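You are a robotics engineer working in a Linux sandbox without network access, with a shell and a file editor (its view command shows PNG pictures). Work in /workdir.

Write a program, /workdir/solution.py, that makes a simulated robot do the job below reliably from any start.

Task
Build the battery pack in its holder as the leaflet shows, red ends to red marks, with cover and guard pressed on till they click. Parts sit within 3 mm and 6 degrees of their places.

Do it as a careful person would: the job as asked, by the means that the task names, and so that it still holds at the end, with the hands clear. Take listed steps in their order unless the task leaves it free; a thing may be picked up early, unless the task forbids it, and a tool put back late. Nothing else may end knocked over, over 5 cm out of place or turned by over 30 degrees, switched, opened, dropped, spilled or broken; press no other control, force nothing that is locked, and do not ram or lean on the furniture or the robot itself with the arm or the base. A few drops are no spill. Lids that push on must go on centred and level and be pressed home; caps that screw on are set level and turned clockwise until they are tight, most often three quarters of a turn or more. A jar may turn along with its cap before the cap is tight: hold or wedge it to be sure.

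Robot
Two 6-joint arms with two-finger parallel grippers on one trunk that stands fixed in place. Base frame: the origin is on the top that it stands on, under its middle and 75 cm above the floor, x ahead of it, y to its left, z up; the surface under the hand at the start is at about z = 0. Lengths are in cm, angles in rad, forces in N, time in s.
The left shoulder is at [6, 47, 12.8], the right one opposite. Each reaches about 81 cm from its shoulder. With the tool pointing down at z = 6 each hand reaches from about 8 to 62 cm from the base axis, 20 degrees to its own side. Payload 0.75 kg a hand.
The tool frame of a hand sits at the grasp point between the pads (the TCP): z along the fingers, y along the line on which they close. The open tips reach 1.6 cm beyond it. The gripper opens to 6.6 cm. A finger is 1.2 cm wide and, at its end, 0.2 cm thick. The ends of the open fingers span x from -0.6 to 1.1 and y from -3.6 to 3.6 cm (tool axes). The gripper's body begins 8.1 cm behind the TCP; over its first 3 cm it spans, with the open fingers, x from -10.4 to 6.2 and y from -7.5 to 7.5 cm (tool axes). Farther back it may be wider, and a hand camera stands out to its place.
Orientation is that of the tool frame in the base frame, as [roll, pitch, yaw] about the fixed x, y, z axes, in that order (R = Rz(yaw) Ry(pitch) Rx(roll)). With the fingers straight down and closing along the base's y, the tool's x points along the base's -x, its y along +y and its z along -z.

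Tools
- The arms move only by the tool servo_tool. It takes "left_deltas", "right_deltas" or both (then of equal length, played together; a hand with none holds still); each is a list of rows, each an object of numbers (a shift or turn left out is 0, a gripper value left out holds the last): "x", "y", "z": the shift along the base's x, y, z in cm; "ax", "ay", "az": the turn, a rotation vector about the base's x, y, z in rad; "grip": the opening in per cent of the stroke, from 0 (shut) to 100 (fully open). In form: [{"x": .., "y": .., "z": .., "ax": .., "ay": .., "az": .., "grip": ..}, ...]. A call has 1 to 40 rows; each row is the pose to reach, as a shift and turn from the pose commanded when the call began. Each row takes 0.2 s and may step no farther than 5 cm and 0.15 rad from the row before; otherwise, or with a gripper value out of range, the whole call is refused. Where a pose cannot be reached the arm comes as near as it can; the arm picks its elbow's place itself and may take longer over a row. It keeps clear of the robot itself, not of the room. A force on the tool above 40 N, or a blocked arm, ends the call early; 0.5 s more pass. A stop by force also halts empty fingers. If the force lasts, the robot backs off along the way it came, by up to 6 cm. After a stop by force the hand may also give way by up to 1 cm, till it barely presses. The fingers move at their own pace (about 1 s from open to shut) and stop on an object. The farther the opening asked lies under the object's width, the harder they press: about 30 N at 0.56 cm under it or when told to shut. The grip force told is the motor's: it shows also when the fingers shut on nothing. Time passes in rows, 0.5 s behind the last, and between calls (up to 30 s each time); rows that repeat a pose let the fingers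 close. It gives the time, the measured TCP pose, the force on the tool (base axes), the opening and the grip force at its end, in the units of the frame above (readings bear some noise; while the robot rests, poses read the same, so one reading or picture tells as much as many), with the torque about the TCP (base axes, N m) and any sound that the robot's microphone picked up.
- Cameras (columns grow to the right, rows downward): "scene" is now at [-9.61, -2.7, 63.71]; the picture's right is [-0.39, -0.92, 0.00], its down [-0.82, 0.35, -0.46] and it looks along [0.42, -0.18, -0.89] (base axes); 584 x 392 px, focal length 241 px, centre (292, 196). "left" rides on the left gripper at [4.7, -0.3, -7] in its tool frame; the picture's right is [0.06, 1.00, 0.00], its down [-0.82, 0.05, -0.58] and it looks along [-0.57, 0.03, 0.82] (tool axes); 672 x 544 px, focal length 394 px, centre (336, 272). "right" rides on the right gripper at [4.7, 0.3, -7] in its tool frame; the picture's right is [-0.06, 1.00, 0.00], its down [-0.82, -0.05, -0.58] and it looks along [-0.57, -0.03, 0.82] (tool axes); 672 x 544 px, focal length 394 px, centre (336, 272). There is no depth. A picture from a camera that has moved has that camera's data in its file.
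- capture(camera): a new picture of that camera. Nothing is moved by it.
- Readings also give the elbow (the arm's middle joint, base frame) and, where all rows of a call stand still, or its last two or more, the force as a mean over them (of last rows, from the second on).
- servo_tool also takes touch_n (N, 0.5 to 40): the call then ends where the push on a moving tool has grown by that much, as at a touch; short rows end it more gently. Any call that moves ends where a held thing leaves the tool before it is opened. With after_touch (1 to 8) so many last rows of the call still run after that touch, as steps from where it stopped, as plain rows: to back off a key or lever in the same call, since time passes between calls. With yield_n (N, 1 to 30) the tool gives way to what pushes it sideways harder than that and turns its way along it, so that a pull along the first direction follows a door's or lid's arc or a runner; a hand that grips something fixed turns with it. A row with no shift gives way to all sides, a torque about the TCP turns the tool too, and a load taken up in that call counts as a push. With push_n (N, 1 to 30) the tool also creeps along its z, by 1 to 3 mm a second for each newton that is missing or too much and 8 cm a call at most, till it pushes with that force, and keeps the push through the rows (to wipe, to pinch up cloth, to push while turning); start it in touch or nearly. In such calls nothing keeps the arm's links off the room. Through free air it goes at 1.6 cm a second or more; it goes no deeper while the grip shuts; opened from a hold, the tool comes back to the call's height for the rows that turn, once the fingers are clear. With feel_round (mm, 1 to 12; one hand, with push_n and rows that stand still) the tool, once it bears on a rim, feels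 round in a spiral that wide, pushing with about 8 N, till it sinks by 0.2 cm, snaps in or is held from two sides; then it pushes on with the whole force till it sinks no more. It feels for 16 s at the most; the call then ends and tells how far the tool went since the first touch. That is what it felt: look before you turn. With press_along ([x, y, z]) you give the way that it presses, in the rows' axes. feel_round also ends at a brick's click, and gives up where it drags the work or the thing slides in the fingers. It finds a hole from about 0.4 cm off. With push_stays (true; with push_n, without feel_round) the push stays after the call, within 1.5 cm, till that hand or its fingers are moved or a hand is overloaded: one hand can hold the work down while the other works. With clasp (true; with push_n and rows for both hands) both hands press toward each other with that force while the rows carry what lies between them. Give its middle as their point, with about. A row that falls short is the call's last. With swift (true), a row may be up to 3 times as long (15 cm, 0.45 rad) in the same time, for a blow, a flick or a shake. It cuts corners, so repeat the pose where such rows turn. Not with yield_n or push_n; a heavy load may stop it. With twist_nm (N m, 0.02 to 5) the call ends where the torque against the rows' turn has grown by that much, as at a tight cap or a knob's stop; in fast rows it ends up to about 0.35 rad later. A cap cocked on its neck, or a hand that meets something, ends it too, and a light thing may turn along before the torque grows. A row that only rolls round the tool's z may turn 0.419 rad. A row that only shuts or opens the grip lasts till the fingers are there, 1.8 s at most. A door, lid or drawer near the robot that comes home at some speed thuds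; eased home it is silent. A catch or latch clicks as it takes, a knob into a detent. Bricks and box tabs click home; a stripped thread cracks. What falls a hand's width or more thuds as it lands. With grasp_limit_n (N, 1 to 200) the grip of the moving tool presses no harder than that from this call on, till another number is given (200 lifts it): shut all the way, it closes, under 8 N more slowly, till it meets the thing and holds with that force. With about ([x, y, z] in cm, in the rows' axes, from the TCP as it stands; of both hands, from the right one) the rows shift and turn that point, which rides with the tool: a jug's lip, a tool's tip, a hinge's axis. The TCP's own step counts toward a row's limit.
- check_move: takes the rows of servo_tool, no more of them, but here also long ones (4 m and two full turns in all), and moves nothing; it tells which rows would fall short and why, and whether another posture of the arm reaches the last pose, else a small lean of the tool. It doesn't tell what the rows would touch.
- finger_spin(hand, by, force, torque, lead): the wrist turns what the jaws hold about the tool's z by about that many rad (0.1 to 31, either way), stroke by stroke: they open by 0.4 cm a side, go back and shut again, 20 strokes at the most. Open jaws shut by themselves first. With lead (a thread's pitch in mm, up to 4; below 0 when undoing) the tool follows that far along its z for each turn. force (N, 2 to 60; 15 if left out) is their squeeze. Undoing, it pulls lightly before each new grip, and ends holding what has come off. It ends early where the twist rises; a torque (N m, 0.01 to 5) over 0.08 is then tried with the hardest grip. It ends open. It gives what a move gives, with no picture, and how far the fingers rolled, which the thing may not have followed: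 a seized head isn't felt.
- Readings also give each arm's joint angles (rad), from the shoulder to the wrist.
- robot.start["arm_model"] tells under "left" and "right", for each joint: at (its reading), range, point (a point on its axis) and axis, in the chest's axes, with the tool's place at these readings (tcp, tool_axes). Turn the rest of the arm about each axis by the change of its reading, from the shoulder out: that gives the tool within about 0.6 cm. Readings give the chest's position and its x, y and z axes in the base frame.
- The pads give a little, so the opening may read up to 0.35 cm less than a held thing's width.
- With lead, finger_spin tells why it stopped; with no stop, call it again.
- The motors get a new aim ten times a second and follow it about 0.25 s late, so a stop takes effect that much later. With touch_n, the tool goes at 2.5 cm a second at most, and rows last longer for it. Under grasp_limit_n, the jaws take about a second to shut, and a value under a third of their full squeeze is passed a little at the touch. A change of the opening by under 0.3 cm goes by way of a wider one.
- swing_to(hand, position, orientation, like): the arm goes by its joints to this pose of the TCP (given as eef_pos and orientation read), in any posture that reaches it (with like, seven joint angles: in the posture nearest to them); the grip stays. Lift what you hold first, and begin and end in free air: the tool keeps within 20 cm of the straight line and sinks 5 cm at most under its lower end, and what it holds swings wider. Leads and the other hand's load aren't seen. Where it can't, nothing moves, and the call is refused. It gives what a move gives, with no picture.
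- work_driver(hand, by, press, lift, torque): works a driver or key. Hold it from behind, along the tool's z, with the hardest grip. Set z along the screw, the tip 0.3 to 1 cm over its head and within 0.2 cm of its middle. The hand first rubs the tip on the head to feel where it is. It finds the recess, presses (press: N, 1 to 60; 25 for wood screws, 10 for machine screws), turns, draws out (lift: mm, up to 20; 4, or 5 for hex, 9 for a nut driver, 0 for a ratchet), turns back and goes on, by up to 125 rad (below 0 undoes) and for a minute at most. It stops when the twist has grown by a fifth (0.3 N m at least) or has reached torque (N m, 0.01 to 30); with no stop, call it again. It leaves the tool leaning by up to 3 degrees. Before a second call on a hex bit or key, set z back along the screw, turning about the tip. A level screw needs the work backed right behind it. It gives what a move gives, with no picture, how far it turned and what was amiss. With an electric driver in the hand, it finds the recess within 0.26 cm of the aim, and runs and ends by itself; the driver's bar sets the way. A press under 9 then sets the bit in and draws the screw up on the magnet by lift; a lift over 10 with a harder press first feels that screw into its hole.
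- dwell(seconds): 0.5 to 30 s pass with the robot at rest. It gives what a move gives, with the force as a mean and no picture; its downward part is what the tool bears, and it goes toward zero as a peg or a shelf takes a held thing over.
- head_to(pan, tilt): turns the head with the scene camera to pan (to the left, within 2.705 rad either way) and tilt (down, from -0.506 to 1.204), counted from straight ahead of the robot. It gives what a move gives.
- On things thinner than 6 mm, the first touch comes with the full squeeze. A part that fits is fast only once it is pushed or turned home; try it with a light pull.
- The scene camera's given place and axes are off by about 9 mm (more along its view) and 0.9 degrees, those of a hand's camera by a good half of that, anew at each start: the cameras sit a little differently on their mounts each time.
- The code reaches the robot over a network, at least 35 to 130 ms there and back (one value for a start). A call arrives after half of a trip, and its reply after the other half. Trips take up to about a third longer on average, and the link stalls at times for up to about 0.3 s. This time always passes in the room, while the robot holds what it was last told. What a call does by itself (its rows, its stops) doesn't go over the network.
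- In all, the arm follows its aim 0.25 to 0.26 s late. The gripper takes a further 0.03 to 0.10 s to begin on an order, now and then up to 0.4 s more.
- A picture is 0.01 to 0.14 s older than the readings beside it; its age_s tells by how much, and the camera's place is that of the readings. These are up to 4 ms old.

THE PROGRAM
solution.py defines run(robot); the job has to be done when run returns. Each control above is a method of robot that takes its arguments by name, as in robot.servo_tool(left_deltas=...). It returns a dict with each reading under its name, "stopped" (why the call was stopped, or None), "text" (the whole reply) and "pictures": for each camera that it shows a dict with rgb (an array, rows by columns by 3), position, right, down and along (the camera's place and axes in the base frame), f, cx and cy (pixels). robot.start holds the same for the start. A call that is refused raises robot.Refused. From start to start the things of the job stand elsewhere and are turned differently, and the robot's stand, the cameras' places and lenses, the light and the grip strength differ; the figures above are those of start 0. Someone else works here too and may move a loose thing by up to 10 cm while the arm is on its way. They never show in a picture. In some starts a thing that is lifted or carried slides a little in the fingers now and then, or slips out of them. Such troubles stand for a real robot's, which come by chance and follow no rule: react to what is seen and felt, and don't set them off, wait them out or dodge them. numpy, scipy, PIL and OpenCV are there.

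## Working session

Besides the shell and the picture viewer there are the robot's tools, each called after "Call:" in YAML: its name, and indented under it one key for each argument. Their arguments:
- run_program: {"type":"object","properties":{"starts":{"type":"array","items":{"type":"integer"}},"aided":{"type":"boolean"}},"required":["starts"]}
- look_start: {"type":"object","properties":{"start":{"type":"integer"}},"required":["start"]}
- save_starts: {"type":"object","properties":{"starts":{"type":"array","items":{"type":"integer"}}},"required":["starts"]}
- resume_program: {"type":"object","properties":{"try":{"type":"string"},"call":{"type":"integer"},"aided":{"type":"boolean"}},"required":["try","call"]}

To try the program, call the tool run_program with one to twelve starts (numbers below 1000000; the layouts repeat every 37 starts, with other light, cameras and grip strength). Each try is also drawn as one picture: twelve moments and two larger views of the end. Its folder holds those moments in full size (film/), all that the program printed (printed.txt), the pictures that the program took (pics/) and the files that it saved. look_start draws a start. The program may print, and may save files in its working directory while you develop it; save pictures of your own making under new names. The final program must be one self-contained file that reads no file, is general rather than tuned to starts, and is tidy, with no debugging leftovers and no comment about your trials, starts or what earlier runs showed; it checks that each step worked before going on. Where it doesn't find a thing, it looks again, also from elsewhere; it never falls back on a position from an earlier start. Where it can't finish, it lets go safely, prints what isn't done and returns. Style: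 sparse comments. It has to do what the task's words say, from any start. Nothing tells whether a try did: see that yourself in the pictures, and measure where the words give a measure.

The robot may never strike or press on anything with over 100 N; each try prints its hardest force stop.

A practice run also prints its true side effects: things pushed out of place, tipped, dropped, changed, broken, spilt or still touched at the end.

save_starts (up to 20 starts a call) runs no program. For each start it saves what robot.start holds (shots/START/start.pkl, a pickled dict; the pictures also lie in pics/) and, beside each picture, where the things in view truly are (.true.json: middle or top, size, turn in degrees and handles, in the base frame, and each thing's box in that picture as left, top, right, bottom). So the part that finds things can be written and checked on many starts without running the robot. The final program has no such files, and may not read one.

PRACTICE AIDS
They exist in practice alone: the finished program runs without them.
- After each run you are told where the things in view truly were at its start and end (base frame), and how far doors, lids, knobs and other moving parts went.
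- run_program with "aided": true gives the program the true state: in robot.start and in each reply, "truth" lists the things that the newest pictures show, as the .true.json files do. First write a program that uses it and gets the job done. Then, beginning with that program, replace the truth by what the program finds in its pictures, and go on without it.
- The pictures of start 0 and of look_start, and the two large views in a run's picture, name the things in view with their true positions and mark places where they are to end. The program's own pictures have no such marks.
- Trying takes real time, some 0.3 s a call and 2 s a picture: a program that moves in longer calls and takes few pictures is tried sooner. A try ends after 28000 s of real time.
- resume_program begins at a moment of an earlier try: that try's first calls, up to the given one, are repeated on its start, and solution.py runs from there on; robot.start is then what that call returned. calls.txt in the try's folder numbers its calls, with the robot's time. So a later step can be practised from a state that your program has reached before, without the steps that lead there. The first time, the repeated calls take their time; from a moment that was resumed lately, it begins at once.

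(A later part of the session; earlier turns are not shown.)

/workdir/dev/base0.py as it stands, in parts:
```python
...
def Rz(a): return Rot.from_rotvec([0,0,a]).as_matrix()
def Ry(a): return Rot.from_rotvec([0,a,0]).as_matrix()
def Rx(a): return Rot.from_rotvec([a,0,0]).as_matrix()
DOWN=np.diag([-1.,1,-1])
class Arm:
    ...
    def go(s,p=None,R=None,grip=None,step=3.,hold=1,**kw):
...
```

```bash
cd /workdir && ls -R runs/004_start0 | head -80; head -c 3000 runs/004_start0/printed.txt; cat runs/004_start0/calls.txt | head
```

```text
runs/004_start0:
calls.txt
film
film.png
leaf0.pkl
leaf0.png
leaf1.pkl
leaf1.png
leaf2.pkl
leaf2.png
leaf3.pkl
leaf3.png
leaf4.pkl
leaf4.png
leaf5.pkl
leaf5.png
leaf6.pkl
leaf6.png
leaf7.pkl
leaf7.png
part0.pkl
part0.png
part1.pkl
part1.png
part2.pkl
part2.png
part3.pkl
part3.png
part4.pkl
part4.png
part5.pkl
part5.png
part6.pkl
part6.png
part7.pkl
part7.png
part8.pkl
part8.png
pics
printed.txt
solution.py

runs/004_start0/film:
00_0s.png
01_7s.png
02_7s.png
03_12s.png
04_18s.png
05_24s.png
06_24s.png
07_32s.png
08_38s.png
09_43s.png
10_43s.png
11_43s.png

runs/004_start0/pics:
000_left.json
000_left.png
000_right.json
000_right.png
000_scene.json
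000_scene.png
003_left.json
003_left.png
006_left.json
006_left.png
008_left.json
008_left.png
010_left.json
010_left.png
013_left.json
013_left.png
015_left.json
015_left.png
017_left.json
017_left.png
020_left.json
020_left.png
024_right.json
[{'name': 'battery cell', 'centre': [12.9, 28.5, 1.7], 'size': [1.8, 1.8, 6.5], 'yaw': -92.0, 'tilt': 90, 'foot_top_z': [0.7, 2.7]}, {'name': 'battery cell', 'centre': [12.8, 23.9, 1.7], 'size': [1.8, 1.8, 6.5], 'yaw': -92.0, 'tilt': 90, 'foot_top_z': [0.7, 2.7]}, {'name': 'battery cell', 'centre': [12.6, 19.3, 1.7], 'size': [1.8, 1.8, 6.5], 'yaw': -92.0, 'tilt': 90, 'foot_top_z': [0.7, 2.7]}, {'name': 'battery cell', 'centre': [12.5, 14.7, 1.7], 'size': [1.8, 1.8, 6.5], 'yaw': -92.0, 'tilt': 90, 'foot_top_z': [0.7, 2.7]}, {'name': 'battery cell', 'centre': [12.3, 10.1, 1.7], 'size': [1.8, 1.8, 6.5], 'yaw': -92.0, 'tilt': 90, 'foot_top_z': [0.7, 2.7]}, {'name': 'cell clamp', 'centre': [38.3, -3.3, 0.5], 'size': [13.3, 2.4, 0.9], 'yaw': 85.0, 'tilt': 0, 'foot_top_z': [0.0, 0.9]}, {'name': 'circuit board', 'centre': [15.8, -13.8, 1.0], 'size': [13.3, 4.2, 2.0], 'yaw': 89.0, 'tilt': 0, 'foot_top_z': [0.0, 2.0]}, {'name': 'pack cover', 'centre': [24.9, -48.0, 2.8], 'size': [14.2, 7.8, 5.6], 'yaw': -69.0, 'tilt': 0, 'foot_top_z': [0.0, 5.6]}, {'name': 'terminal guard', 'centre': [14.8, -32.7, 0.8], 'size': [3.9, 3.3, 1.6], 'yaw': 96.0, 'tilt': 0, 'foot_top_z': [0.0, 1.6]}, {'name': 'lower pack case', 'centre': [27.0, -4.0, 3.3], 'size': [14.2, 7.8, 4.1], 'yaw': -90.0, 'tilt': 0, 'foot_top_z': [1.2, 5.3]}, {'name': 'cell cradle', 'centre': [12.7, 19.4, 0.6], 'size': [23.0, 6.0, 1.1], 'yaw': -92.0, 'tilt': 0, 'foot_top_z': [0.0, 1.1]}, {'name': 'stereo camera leaflet', 'centre': [59.1, -28.0, 13.3], 'size': [42.0, 19.3, 26.5], 'yaw': 90.0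, 'tilt': 0, 'foot_top_z': [0.0, 26.5]}, {'name': 'battery pack leaflet', 'centre': [59.3, 19.0, 13.3], 'size': [42.0, 19.3, 26.5], 'yaw': -80.0, 'tilt': 0, 'foot_top_z': [0.0, 26.5]}]
right go [ 22. -35.  25.] err [0.18 0.21 0.7 ] [ 0.5 -0.4  0.1] F [2.7, 3.2, 2.3] w 6.61 None []
time: 2.6
left_eef_pos: [29.78, 19.26, 28.55]
left_orientation: [3.133, -0.007, 3.14]
left_wrist_force: [1.7, -1.0, 1.0]
left_ft_torque: [0.08, 0.0, 0.01]
left_gripper_width: 6.61
left_grasp_force: 0.0
left_joint angles: [0.862, 0.047, 0.0, 1.319, 0.0, 1.785, 0.86]
left_elbow: [10.8, 41.41, 42.48]
right_eef_pos: [22.18, -34.79, 25.7]
right_orientation: [3.133, 0.007, -3.14]
right_wrist_force: [2.7, 3.2, 2.3]
right_ft_torque: [0.14, -0.15, -0.03]
right_gripper_width: 6.61
right_grasp_force: 0.0
right_joint angles: [0.644, -0.518, 0.0, 1.96, 0.003, 1.689, 0.642]
right_elbow: [-1.71, -52.8, 41.8]
right joints allow a turn about the tool's z of: [2.269, -3.665]
chest position: [0.0, 0.01, 12.78]
chest axes: [[1.0, 0.0, 0.0], [0.0, 1.0, 0.0], [0.0, 0.0, 1.0]]
head pan, tilt: [-0.4, 1.094]
dict_keys(['stopped', 'text', 'time', 'left_eef_pos', 'left_orientation', 'left_wrist_force', 'left_ft_torque', 'left_gripper_width', 'left_grasp_force', 'left_joint angles', 'left_elbow', 'right_eef_pos', 'right_orientation', 'right_wrist_force', 'right_ft_torque', 'right_gripper_width', 'right_grasp_force', 'right_joint angles', 'right_elbow', "right joints allo1 2.6 s servo_tool
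2 4.6 s servo_tool
3 4.7 s capture
4 6.6 s servo_tool
5 6.7 s capture
6 8.3 s servo_tool
7 8.4 s capture
8 10.1 s servo_tool
9 10.2 s capture
10 11.7 s servo_tool
```

View /workdir/runs/004_start0/film.png

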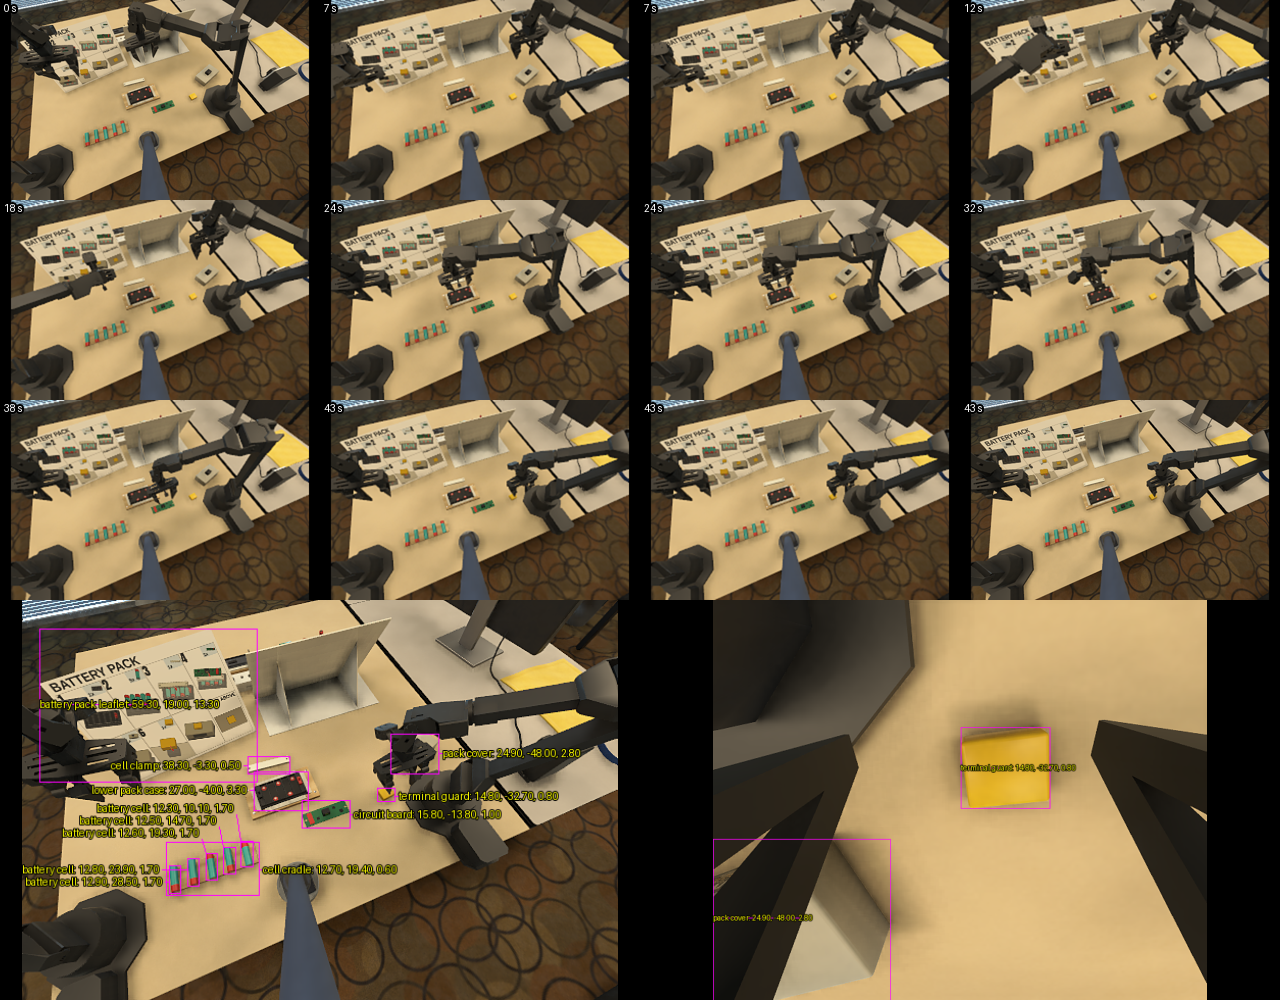

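```bash
cd /workdir && cat > dev/mont.py <<'EOF'
import sys
from PIL import Image
def mont(files,out,cols=3,rot=0,scale=1):
    ims=[Image.open(f).convert('RGB') for f in files]
    if rot: ims=[i.rotate(rot) for i in ims]
    if scale!=1: ims=[i.resize((int(i.width*scale),int(i.height*scale)),Image.LANCZOS) for i in ims]
    w=max(i.width for i in ims);h=max(i.height for i in ims)
    W=Image.new('RGB',(w*cols,h*((len(ims)+cols-1)//cols)))
    for k,i in enumerate(ims): W.paste(i,((k%cols)*w,(k//cols)*h))
    W.save(out)
if __name__=='__main__':
    mont(sys.argv[5:],sys.argv[1],int(sys.argv[2]),int(sys.argv[3]),float(sys.argv[4]))
EOF
python3 dev/mont.py tmp/a.png 3 180 1 runs/004_start0/leaf[0-7].png; python3 dev/mont.py tmp/b.png 3 180 1 runs/004_start0/part[0-7].png
```

```text
(no output)
```

View /workdir/tmp/a.png

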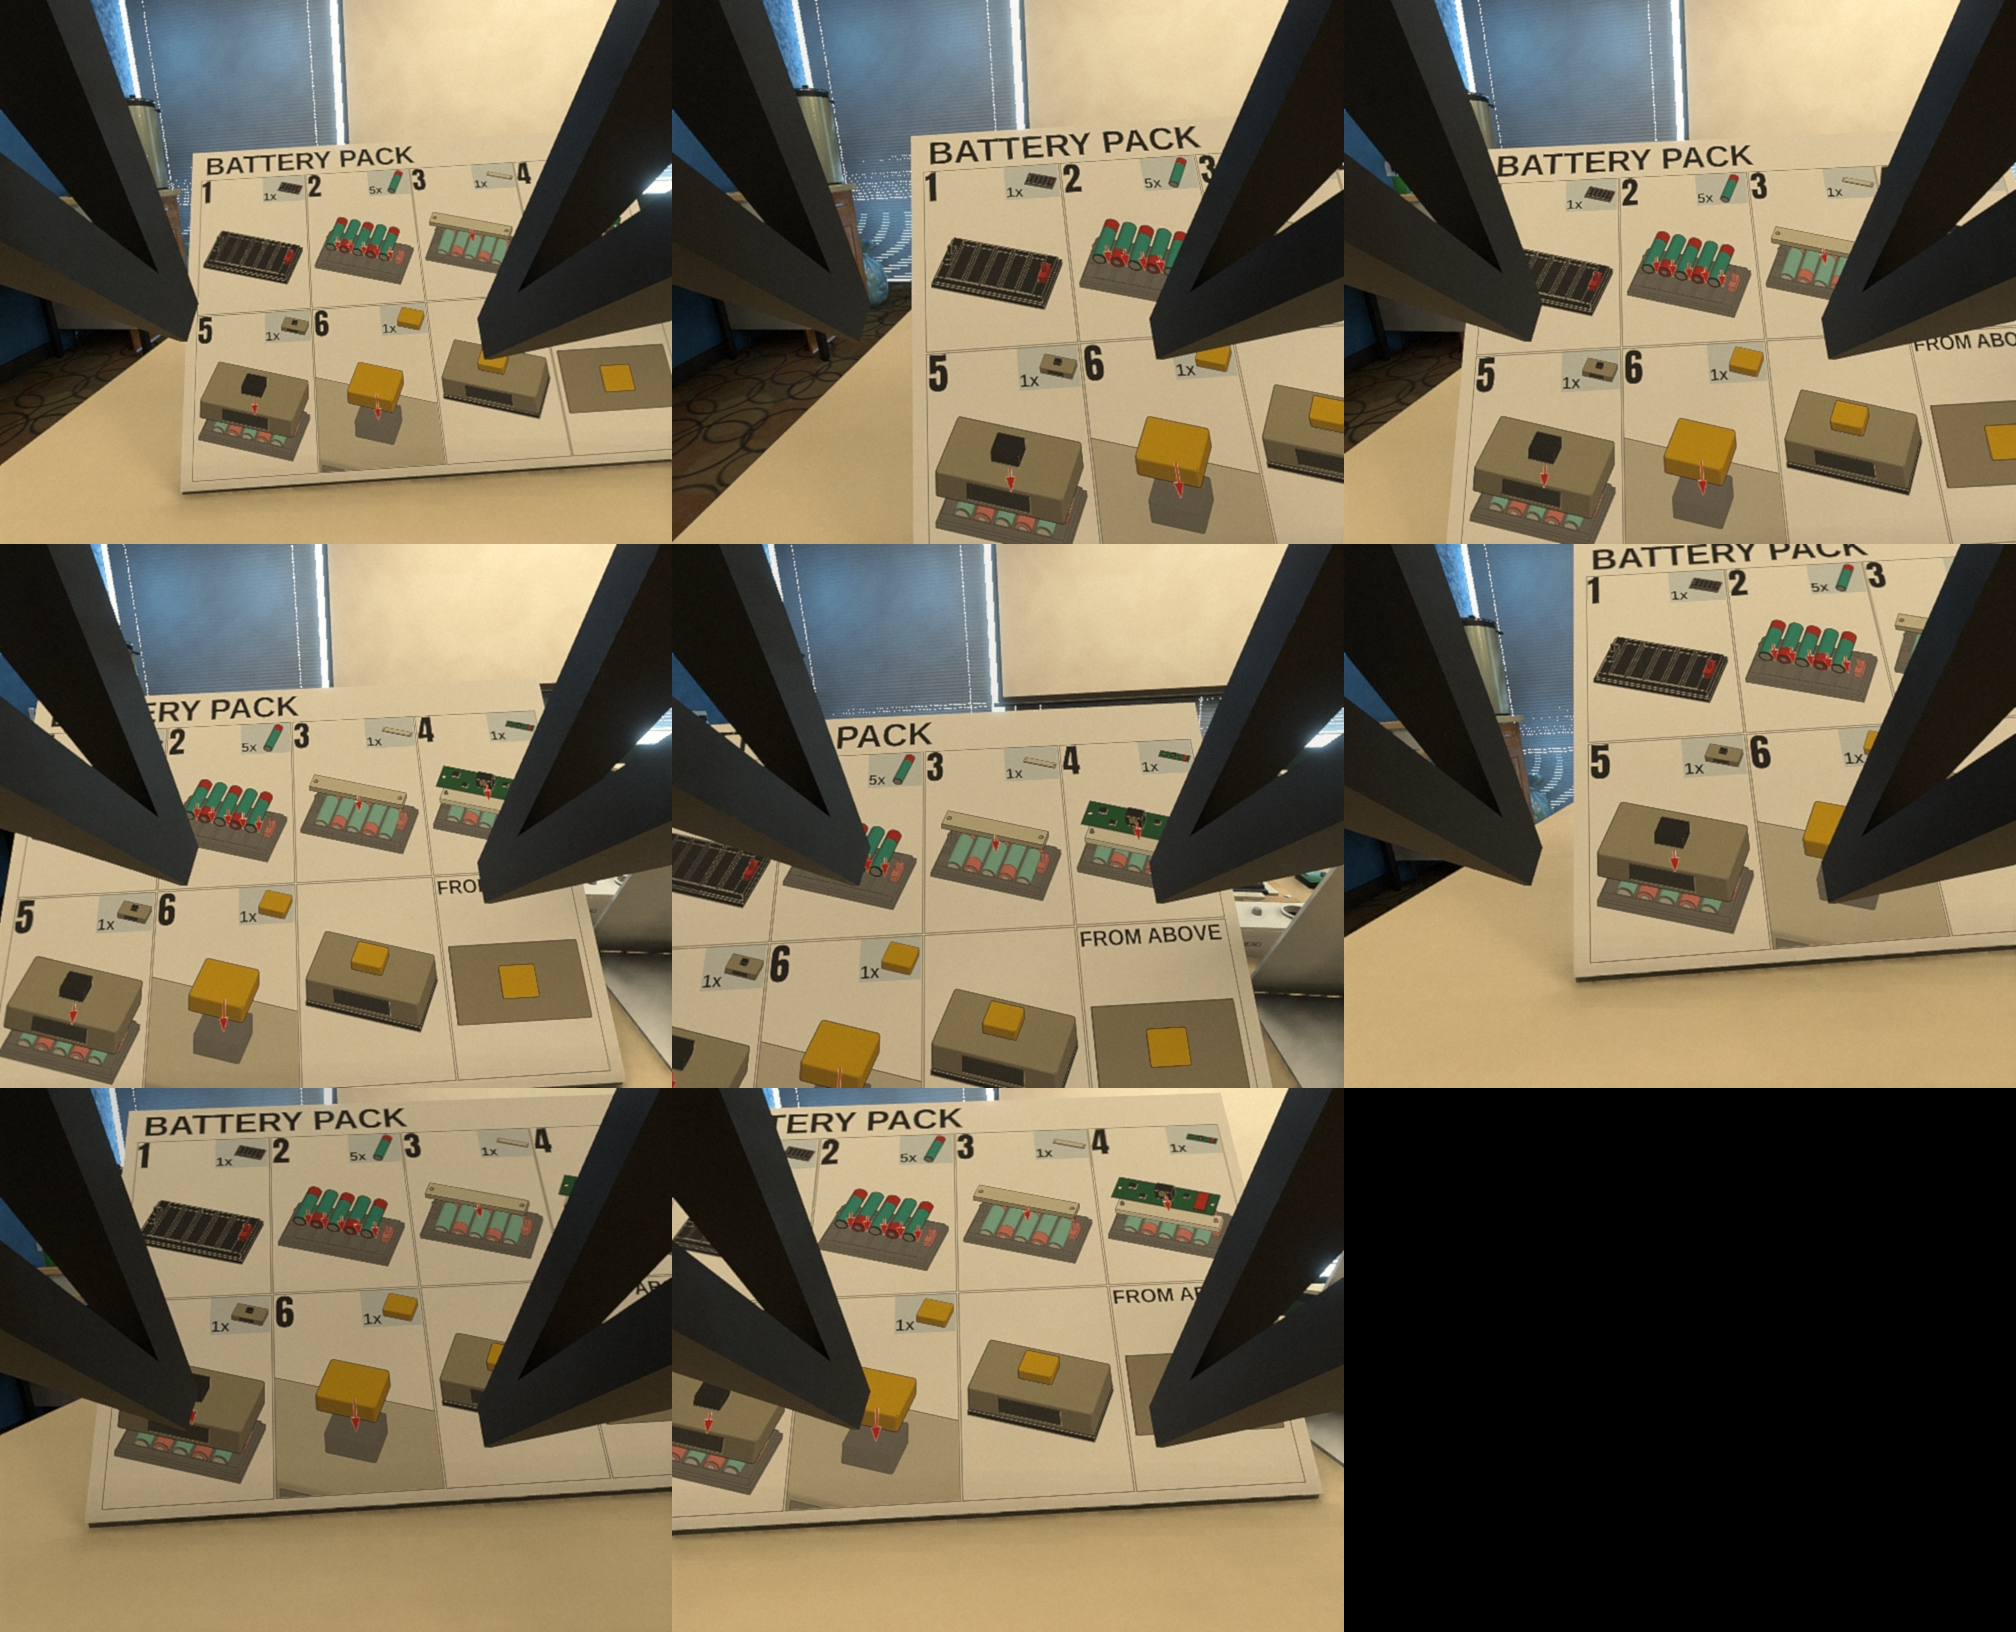

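View /workdir/tmp/b.png

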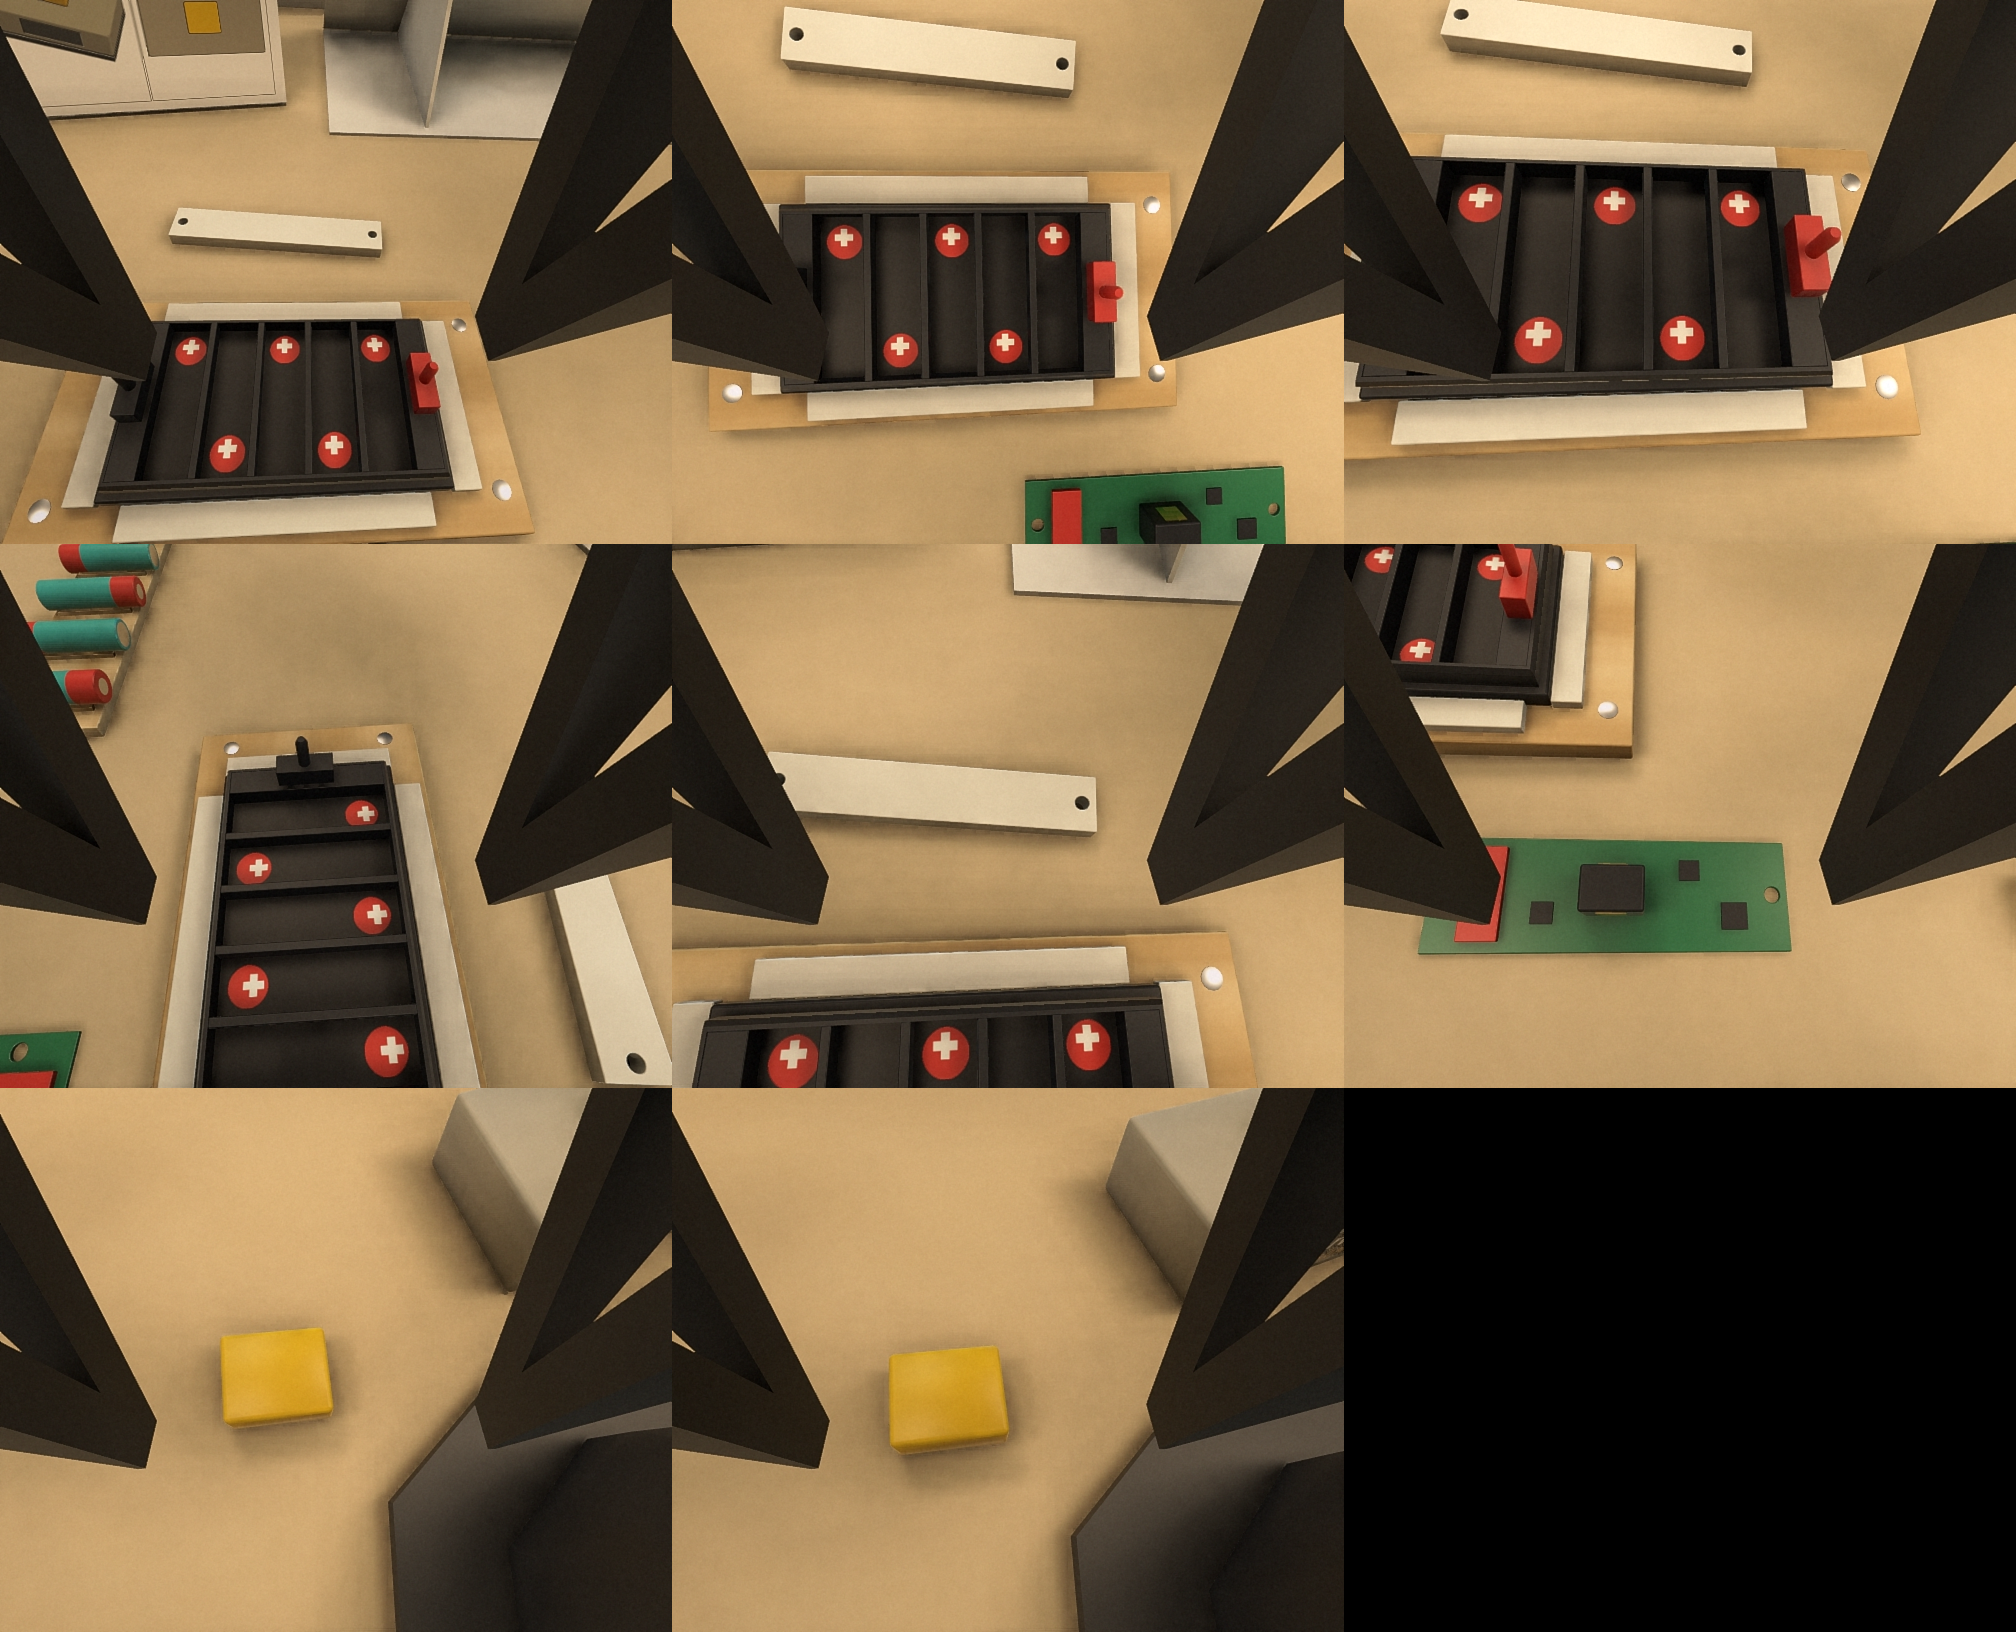

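```bash
cd /workdir && cat >> dev/base0.py <<'EOF'
def snap2(robot,arm,name,cam=None):
    cam=cam or arm.h
    r=robot.capture(camera=cam)
    d=dict(arm.last); d['pictures']=r['pictures']; d['cmd']=(arm.p,arm.R)
    pickle.dump(d,open(name+'.pkl','wb'))
    return r
def view_pose(target,dist,yaw,pitch,roll=0):
    R=Rz(yaw)@Rx(roll)@Ry(pitch)@DOWN
    c=np.array(target)-R@np.array([-0.57,0,0.82])*dist
    return c-R@np.array([4.7,0,-7]),R
def rows_to(a,p,R):
    d=p-a.p; w=Rot.from_matrix(R@a.R.T).as_rotvec()
    return [dict(zip(('x','y','z','ax','ay','az'),map(float,np.r_[d,w])))]
EOF
cat dev/base0.py > solution.py; cat >> solution.py <<'EOF'
def run(robot):
    rng=np.random.default_rng(0)
    L=Arm(robot,'left'); R=Arm(robot,'right')
    L.go([25,30,28],DOWN)
    for A,sg in ((R,1),(L,-1)):
        A.go([27,-4,20],DOWN)
        for i,yaw in enumerate(np.r_[np.linspace(0,2.6,10),np.linspace(2.4,-1.6,14)]*sg):
            for tr in range(20):
                p,Rm=view_pose([27,-4,2]+np.r_[rng.uniform(-2,2,2),0],rng.uniform(17,27),yaw,rng.uniform(-0.2,0.6),rng.uniform(-0.25,0.25))
                if p[2]<10: continue
                c=robot.check_move(**{A.h+'_deltas':rows_to(A,p,Rm)})
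                if i<2 or 'short' in c['text']: print(dict(c))
                break
            A.go(p,Rm)
            snap2(robot,A,f'case_{A.h}{i:02d}')
        A.go([27,-sg*10,22],DOWN)
        A.go([20,-sg*15 if sg>0 else 5,14],Ry(0.5)@DOWN)
        for g in (100,70,50,28,0):
            A.go(grip=g,hold=6)
            snap2(robot,A,f'fing_{A.h}{g:03d}')
        A.go([25,-sg*32,25],DOWN,grip=100)
EOF
```

```text
(no output)
```

Call:
run_program:
  starts: [1]

```text
start 1: the program ran to its end; ended at 136 s after 173 calls; force stops 0; side effects: none; picture: runs/005_start1/film.png
truly, at the start (base frame, cm): battery cell middle [22.8, 33.8, 1.7], turned -82.0 degrees; battery cell middle [23.5, 29.2, 1.7], turned -82.0 degrees; battery cell middle [24.1, 24.6, 1.7], turned -82.0 degrees; battery cell middle [24.8, 20.1, 1.7], turned -82.0 degrees; battery cell middle [25.4, 15.5, 1.7], turned -82.0 degrees; cell clamp middle [34.2, 35.4, 0.5], turned -116.0 degrees; circuit board middle [41.3, -3.5, 1.0], turned 63.0 degrees; pack cover middle [23.9, -29.2, 2.8], turned 47.0 degrees; terminal guard middle [26.3, -42.3, 0.8], turned 27.0 degrees; lower pack case middle [27.0, -4.0, 3.3], turned -90.0 degrees; cell cradle middle [24.1, 24.7, 0.6], turned -82.0 degrees; battery pack leaflet middle [52.8, 29.0, 13.3], turned -93.0 degrees; stereo camera leaflet middle [59.1, -28.0, 13.3], turned 90.0 degrees
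truly, at the end (base frame, cm): battery cell middle [22.8, 33.8, 1.7], turned -82.0 degrees; battery cell middle [23.5, 29.2, 1.7], turned -82.0 degrees; battery cell middle [24.1, 24.6, 1.7], turned -82.0 degrees; battery cell middle [24.8, 20.1, 1.7], turned -82.0 degrees; battery cell middle [25.4, 15.5, 1.7], turned -82.0 degrees; cell clamp middle [34.2, 35.4, 0.5], turned -116.0 degrees; circuit board middle [41.3, -3.5, 1.0], turned 63.0 degrees; pack cover middle [23.9, -29.2, 2.8], turned 47.0 degrees; terminal guard middle [26.3, -42.3, 0.8], turned 27.0 degrees; cell cradle middle [24.1, 24.7, 0.6], turned -82.0 degrees; lower pack case middle [27.0, -4.0, 3.3], turned -90.0 degrees; stereo camera leaflet middle [59.1, -28.0, 13.3], turned 90.0 degrees; battery pack leaflet middle [52.8, 29.0, 13.3], turned -93.0 degrees
22  3.64 -1.86] [-17.3 -12.6  11.2] F [-2.4, 7.9, -2.6] w 6.6 None []
left go [19.83  1.55 14.05] err [-5.13  3.71 -2.75] [-16.2 -11.3  12. ] F [0.6, -7.7, 0.8] w 6.6 None []
left go [23.64 -1.03 10.39] err [-5.3   4.01 -1.78] [-11.3 -18.7  10. ] F [-2.1, 7.9, -0.6] w 6.6 None []
left go [24.02 -2.14 10.72] err [-5.24  3.81 -3.19] [  0.2 -17.8  16.5] F [3.1, -8.5, -0.9] w 6.6 None []
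left go [25.53 -4.33 15.1 ] err [-5.23  3.85 -1.91] [  6.2 -22.1   9.3] F [-4.2, 10.5, -3.3] w 6.6 None []
left go [24.57 -4.21 11.74] err [-5.06  3.86 -3.44] [ 11.3 -17.4  14.6] F [2.4, -8.8, -0.5] w 6.6 None []
left go [24.19 -3.62 15.1 ] err [-5.04  3.69 -3.34] [ 16.  -12.1  16.9] F [1.9, -8.6, 0.4] w 6.6 None []
{'stopped': None, 'text': 'left hand would fall short: row 1 (row 1: the arm is stretched; short by 3.9 cm and 0.227 rad; no clear posture reaches the last pose from here)', 'left hand would fall short': 'row 1 (row 1: the arm is stretched; short by 3.9 cm and 0.227 rad; no clear posture reaches the last pose from here)', 'pictures': {}}
left go [ 26.58 -12.94  16.69] err [-6.09  7.26 -2.54] [  8.4 -17.3   2.9] F [-1.5, 3.9, -0.1] w 6.6 None []
left go [26.09 -9.43 16.85] err [-5.92  7.3  -4.42] [ 15.  -13.4   4. ] F [4.2, -13.8, 2.9] w 6.6 None []
{'stopped': None, 'text': 'left hand would fall short: row 1 (row 1: the arm is stretched; short by 4.9 cm and 0.279 rad; no clear posture reaches the last pose from here)', 'left hand would fall short': 'row 1 (row 1: the arm is stretched; short by 4.9 cm and 0.279 rad; no clear posture reaches the last pose from here)', 'pictures': {}}
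left go [ 29.9  -15.52  14.59] err [-8.58 11.28 -0.99] [  2.7 -11.   -7.9] F [-0.4, 3.9, -0.6] w 6.6 None []
left go [27. 10. 22.] err [-8.58 11.04 -1.1 ] [-11.2  -2.6  -5.4] F [2.4, -5.0, 1.8] w 6.6 None []
left go [20.  5. 14.] err [-8.49 11.48 -0.51] [-13.2  -3.3   1.2] F [0.5, 0.5, 3.2] w 6.6 None []
left go [20.  5. 14.] err [-8.52 11.5  -0.56] [-13.1  -3.2   1.1] F [0.3, 0.9, 2.1] w 6.6 None []
left go [20.  5. 14.] err [-8.53 11.51 -0.6 ] [-13.1  -3.2   1.1] F [-0.1, 0.4, 2.0] w 4.6 None []
left go [20.  5. 14.] err [-8.55 11.53 -0.64] [-13.   -3.2   1.1] F [1.4, -0.7, 2.3] w 3.3 None []
left go [20.  5. 14.] err [-8.58 11.55 -0.67] [-13.   -3.1   1.1] F [0.0, 1.6, 0.9] w 1.79 None []
left go [20.  5. 14.] err [-8.59 11.55 -0.69] [-12.9  -3.1   1.1] F [-0.6, 0.5, 1.8] w 0.0 None []
left go [25. 32. 25.] err [-8.77 11.43 -1.06] [-12.2  -2.   -5.2] F [2.0, -1.0, -3.4] w 6.6 None []
```

```bash
cd /workdir; d=$(ls -d runs/* | tail -1); cut -c1-330 $d/printed.txt | head -50
```

```text
left go [25. 30. 28.] err [ 0.08 -0.18 -0.02] [ 0.3  0.4 -0.1] F [3.7, -4.0, 3.5] w 6.6 None []
right go [27. -4. 20.] err [ 0.04 -0.25  0.29] [-0.  -0.1 -0.2] F [-3.9, -7.1, -2.5] w 6.6 None []
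{'stopped': None, 'text': 'every row is in reach', 'every row is in reach': '', 'pictures': {}}
right go [22.76 -6.75 16.35] err [ 0.03 -0.01 -0.7 ] [-1.1  0.2 -0.3] F [4.5, 6.8, 1.3] w 6.6 None []
{'stopped': None, 'text': 'every row is in reach', 'every row is in reach': '', 'pictures': {}}
right go [ 17.02 -10.77  13.98] err [ 0.03 -0.2  -0.21] [-0.7 -0.   0.1] F [3.1, 5.9, 1.2] w 6.6 None []
right go [19.07 -6.33 13.68] err [-0.14 -0.34  0.36] [ 0.6 -0.1 -0.2] F [-2.4, -6.7, -1.7] w 6.6 None []
right go [22.85 -9.47 16.55] err [-0.13 -0.23  0.37] [ 0.5  0.3 -0.4] F [-3.4, -6.2, -2.0] w 6.6 None []
right go [25.8  -6.97 19.65] err [-0.17 -0.02  0.33] [ 0.2  1.  -0.6] F [-5.3, -9.9, -3.9] w 6.6 None []
right go [27.57 -6.83 11.6 ] err [ 0.07 -0.17  0.6 ] [ 0.5  1.3 -0.8] F [1.2, 0.6, 2.6] w 6.6 None []
{'stopped': None, 'text': 'right hand would fall short: row 1 (row 1: joint 5 at its end (1 is at the shoulder); short by 0.4 cm and 0.017 rad; no clear posture reaches the last pose from here; it does with the tool turned by [0.209, -0.122, 0.105] rad about the base axes)', 'right hand would fall short': 'row 1 (row 1: joint 5 
right go [25.21 -5.43 19.35] err [ 0.11 -0.32 -0.27] [ 0.7  1.5 -1.5] F [-2.5, -11.2, -2.6] w 6.6 None []
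right go [ 29.97 -11.78  14.35] err [-0.11 -0.19 -1.14] [-1.2  2.6 -0.6] F [4.0, 7.4, 1.0] w 6.6 None []
right go [ 36.67 -11.31  12.66] err [-0.12 -0.4  -0.2 ] [-0.9  2.4 -0.4] F [-6.0, -5.7, -2.1] w 6.6 None []
right go [ 37.93 -12.11  14.4 ] err [-0.08 -0.17 -1.51] [-2.6  3.5 -0.3] F [5.9, 6.9, 1.2] w 6.6 None []
right go [ 30.78 -12.96  14.99] err [ 0.13 -0.33 -0.99] [-1.8  3.3 -0.1] F [4.9, 6.5, 1.2] w 6.6 None []
right go [27.5  -8.52 10.81] err [-0.08 -0.56 -0.13] [-0.   1.9 -0.8] F [-1.7, -6.2, -0.9] w 6.6 None []
right go [ 26.61 -14.61  17.25] err [ 0.04 -0.09 -0.83] [-0.7  2.4  0.1] F [2.6, 6.0, 1.4] w 6.6 None []
{'stopped': None, 'text': 'right hand would fall short: row 1 (row 1: joint 5 at its end (1 is at the shoulder); short by 1.6 cm and 0.07 rad; no clear posture reaches the last pose from here; it does with the tool turned by [0.524, -0.052, 0.0] rad about the base axes)', 'right hand would fall short': 'row 1 (row 1: joint 5 at 
right go [27.45 -2.99 14.93] err [ 0.05 -1.86  0.1 ] [4.2 0.1 1.5] F [-5.0, -11.7, -3.2] w 6.6 None []
{'stopped': None, 'text': 'right hand would fall short: row 1 (row 1: joint 5 at its end (1 is at the shoulder); short by 5.4 cm and 0.279 rad; no clear posture reaches the last pose from here; it does with the tool turned by [0.471, 0.175, -0.157] rad about the base axes)', 'right hand would fall short': 'row 1 (row 1: joint 5 
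right go [25.96 -4.32 20.45] err [ 1.39 -0.49 -5.43] [ 4.1  0.2 17.7] F [2.6, 3.3, 0.5] w 6.6 None []
right go [25.9  -5.6  15.58] err [ 1.1  -0.72 -6.5 ] [ 0.5 -1.4 18.1] F [3.9, 10.6, -0.3] w 6.6 None []
right go [ 18.69 -10.67  15.3 ] err [ 1.33 -0.71 -5.61] [-6.4 -9.7 14.3] F [2.7, 5.5, -0.5] w 6.6 None []
right go [28.1  -4.4  10.37] err [ 1.01 -0.84 -5.01] [ 2.  -8.3 16. ] F [-5.2, -6.8, -0.2] w 6.6 None []
right go [26.78 -8.2  19.93] err [ 1.24 -0.38 -6.18] [-1.4 -6.6 16.9] F [5.5, 7.2, 1.1] w 6.6 None []
right go [26.43 -2.82 18.39] err [ 1.36 -0.82 -5.07] [-0.5 -3.  17.9] F [-6.6, -9.6, -2.6] w 6.6 None []
right go [16.43  2.51 14.57] err [ 1.18 -0.87 -5.01] [-12.9   2.   13.6] F [-1.2, -9.9, -1.1] w 6.6 None []
right go [20.03  2.77 12.83] err [ 1.02 -0.8  -5.08] [-12.2   5.5  13.6] F [-3.0, -10.8, -1.4] w 6.6 None []
right go [28.56 -0.43 10.89] err [ 1.01 -0.81 -6.12] [-2.8  0.6 18.3] F [4.6, 7.3, -0.7] w 6.6 None []
right go [28.61  2.16 18.87] err [ 1.3  -0.75 -5.15] [-3.5  4.4 17.7] F [-6.1, -9.2, -2.6] w 6.6 None []
right go [ 27. -10.  22.] err [ 1.36 -0.56 -6.05] [-9.7 -3.4 15.5] F [3.5, 7.5, 1.0] w 6.6 None []
right go [ 20. -15.  14.] err [ 1.19 -0.76 -5.19] [-0.8 -4.3 17.7] F [2.7, 3.9, 0.8] w 6.6 None []
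right go [ 20. -15.  14.] err [ 1.18 -0.77 -5.19] [-0.7 -4.2 17.7] F [2.0, 4.1, 0.1] w 6.6 None []
right go [ 20. -15.  14.] err [ 1.2  -0.78 -5.17] [-0.4 -4.1 17.8] F [0.5, 2.5, -0.1] w 4.6 None []
right go [ 20. -15.  14.] err [ 1.2  -0.78 -5.18] [-0.4 -4.1 17.8] F [3.0, 2.4, 0.5] w 3.3 None []
right go [ 20. -15.  14.] err [ 1.19 -0.8  -5.18] [-0.4 -4.1 17.8] F [1.4, 2.3, 0.1] w 1.79 None []
right go [ 20. -15.  14.] err [ 1.19 -0.8  -5.2 ] [-0.4 -4.1 17.8] F [1.4, 3.7, -1.4] w 0.0 None []
right go [ 25. -32.  25.] err [ 1.44 -0.35 -4.96] [-8.4 -3.9 15.7] F [3.6, 3.8, 1.0] w 6.6 None []
left go [27. -4. 20.] err [-0.1   0.99  0.19] [-0.4 -0.4  0.1] F [-1.3, 4.6, -0.7] w 6.6 None []
{'stopped': None, 'text': 'every row is in reach', 'every row is in reach': '', 'pictures': {}}
left go [18.84 -1.59 10.07] err [-0.15  1.3  -1.44] [2.1 0.2 0.2] F [2.9, -9.3, -0.4] w 6.6 None []
{'stopped': None, 'text': 'every row is in reach', 'every row is in reach': '', 'pictures': {}}
left go [22.09 -0.51 17.44] err [-0.45  1.17  0.02] [-0.2 -0.3  0.4] F [-5.3, 10.1, -3.4] w 6.6 None []
{'stopped': None, 'text': 'left hand would fall short: row 1 (row 1: joint 5 at its end (1 is at the shoulder); short by 1.9 cm and 0.192 rad; no clear posture reaches the last pose from here; it does with the tool turned by [-0.454, -0.122, 0.227] rad about the base axes)', 'left hand would fall short': 'row 1 (row 1: joint 5 a
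left go [26.57 -1.52 16.75] err [-2.13  1.36  0.25] [-4.1 -6.8  7.9] F [0.4, -0.8, 0.9] w 6.6 None []
left go [20.58  5.12 15.01] err [-1.92  1.45 -0.58] [-7.5 -1.   5.8] F [3.3, -7.5, 0.7] w 6.6 None []
left go [23.27  0.32 16.64] err [-1.95  1.67  0.33] [-9.5 -0.3  5.3] F [-2.5, 8.8, -3.1] w 6.6 None []
left go [25.69 -1.68 10.86] err [-2.09  1.65  0.31] [-7.2  1.3  7.9] F [-4.5, 10.7, -2.4] w 6.6 None []
{'stopped': None, 'text': 'left hand would fall short: row 1 (row 1: joint 5 at its end (1 is at the shoulder); short by 1.9 cm and 0.157 rad; no clear posture reaches the last pose from here; it does with the tool turned by [-0.401, -0.332, -0.035] rad about the base axes)', 'left hand would fall short': 'row 1 (row 1: joint 5 
```

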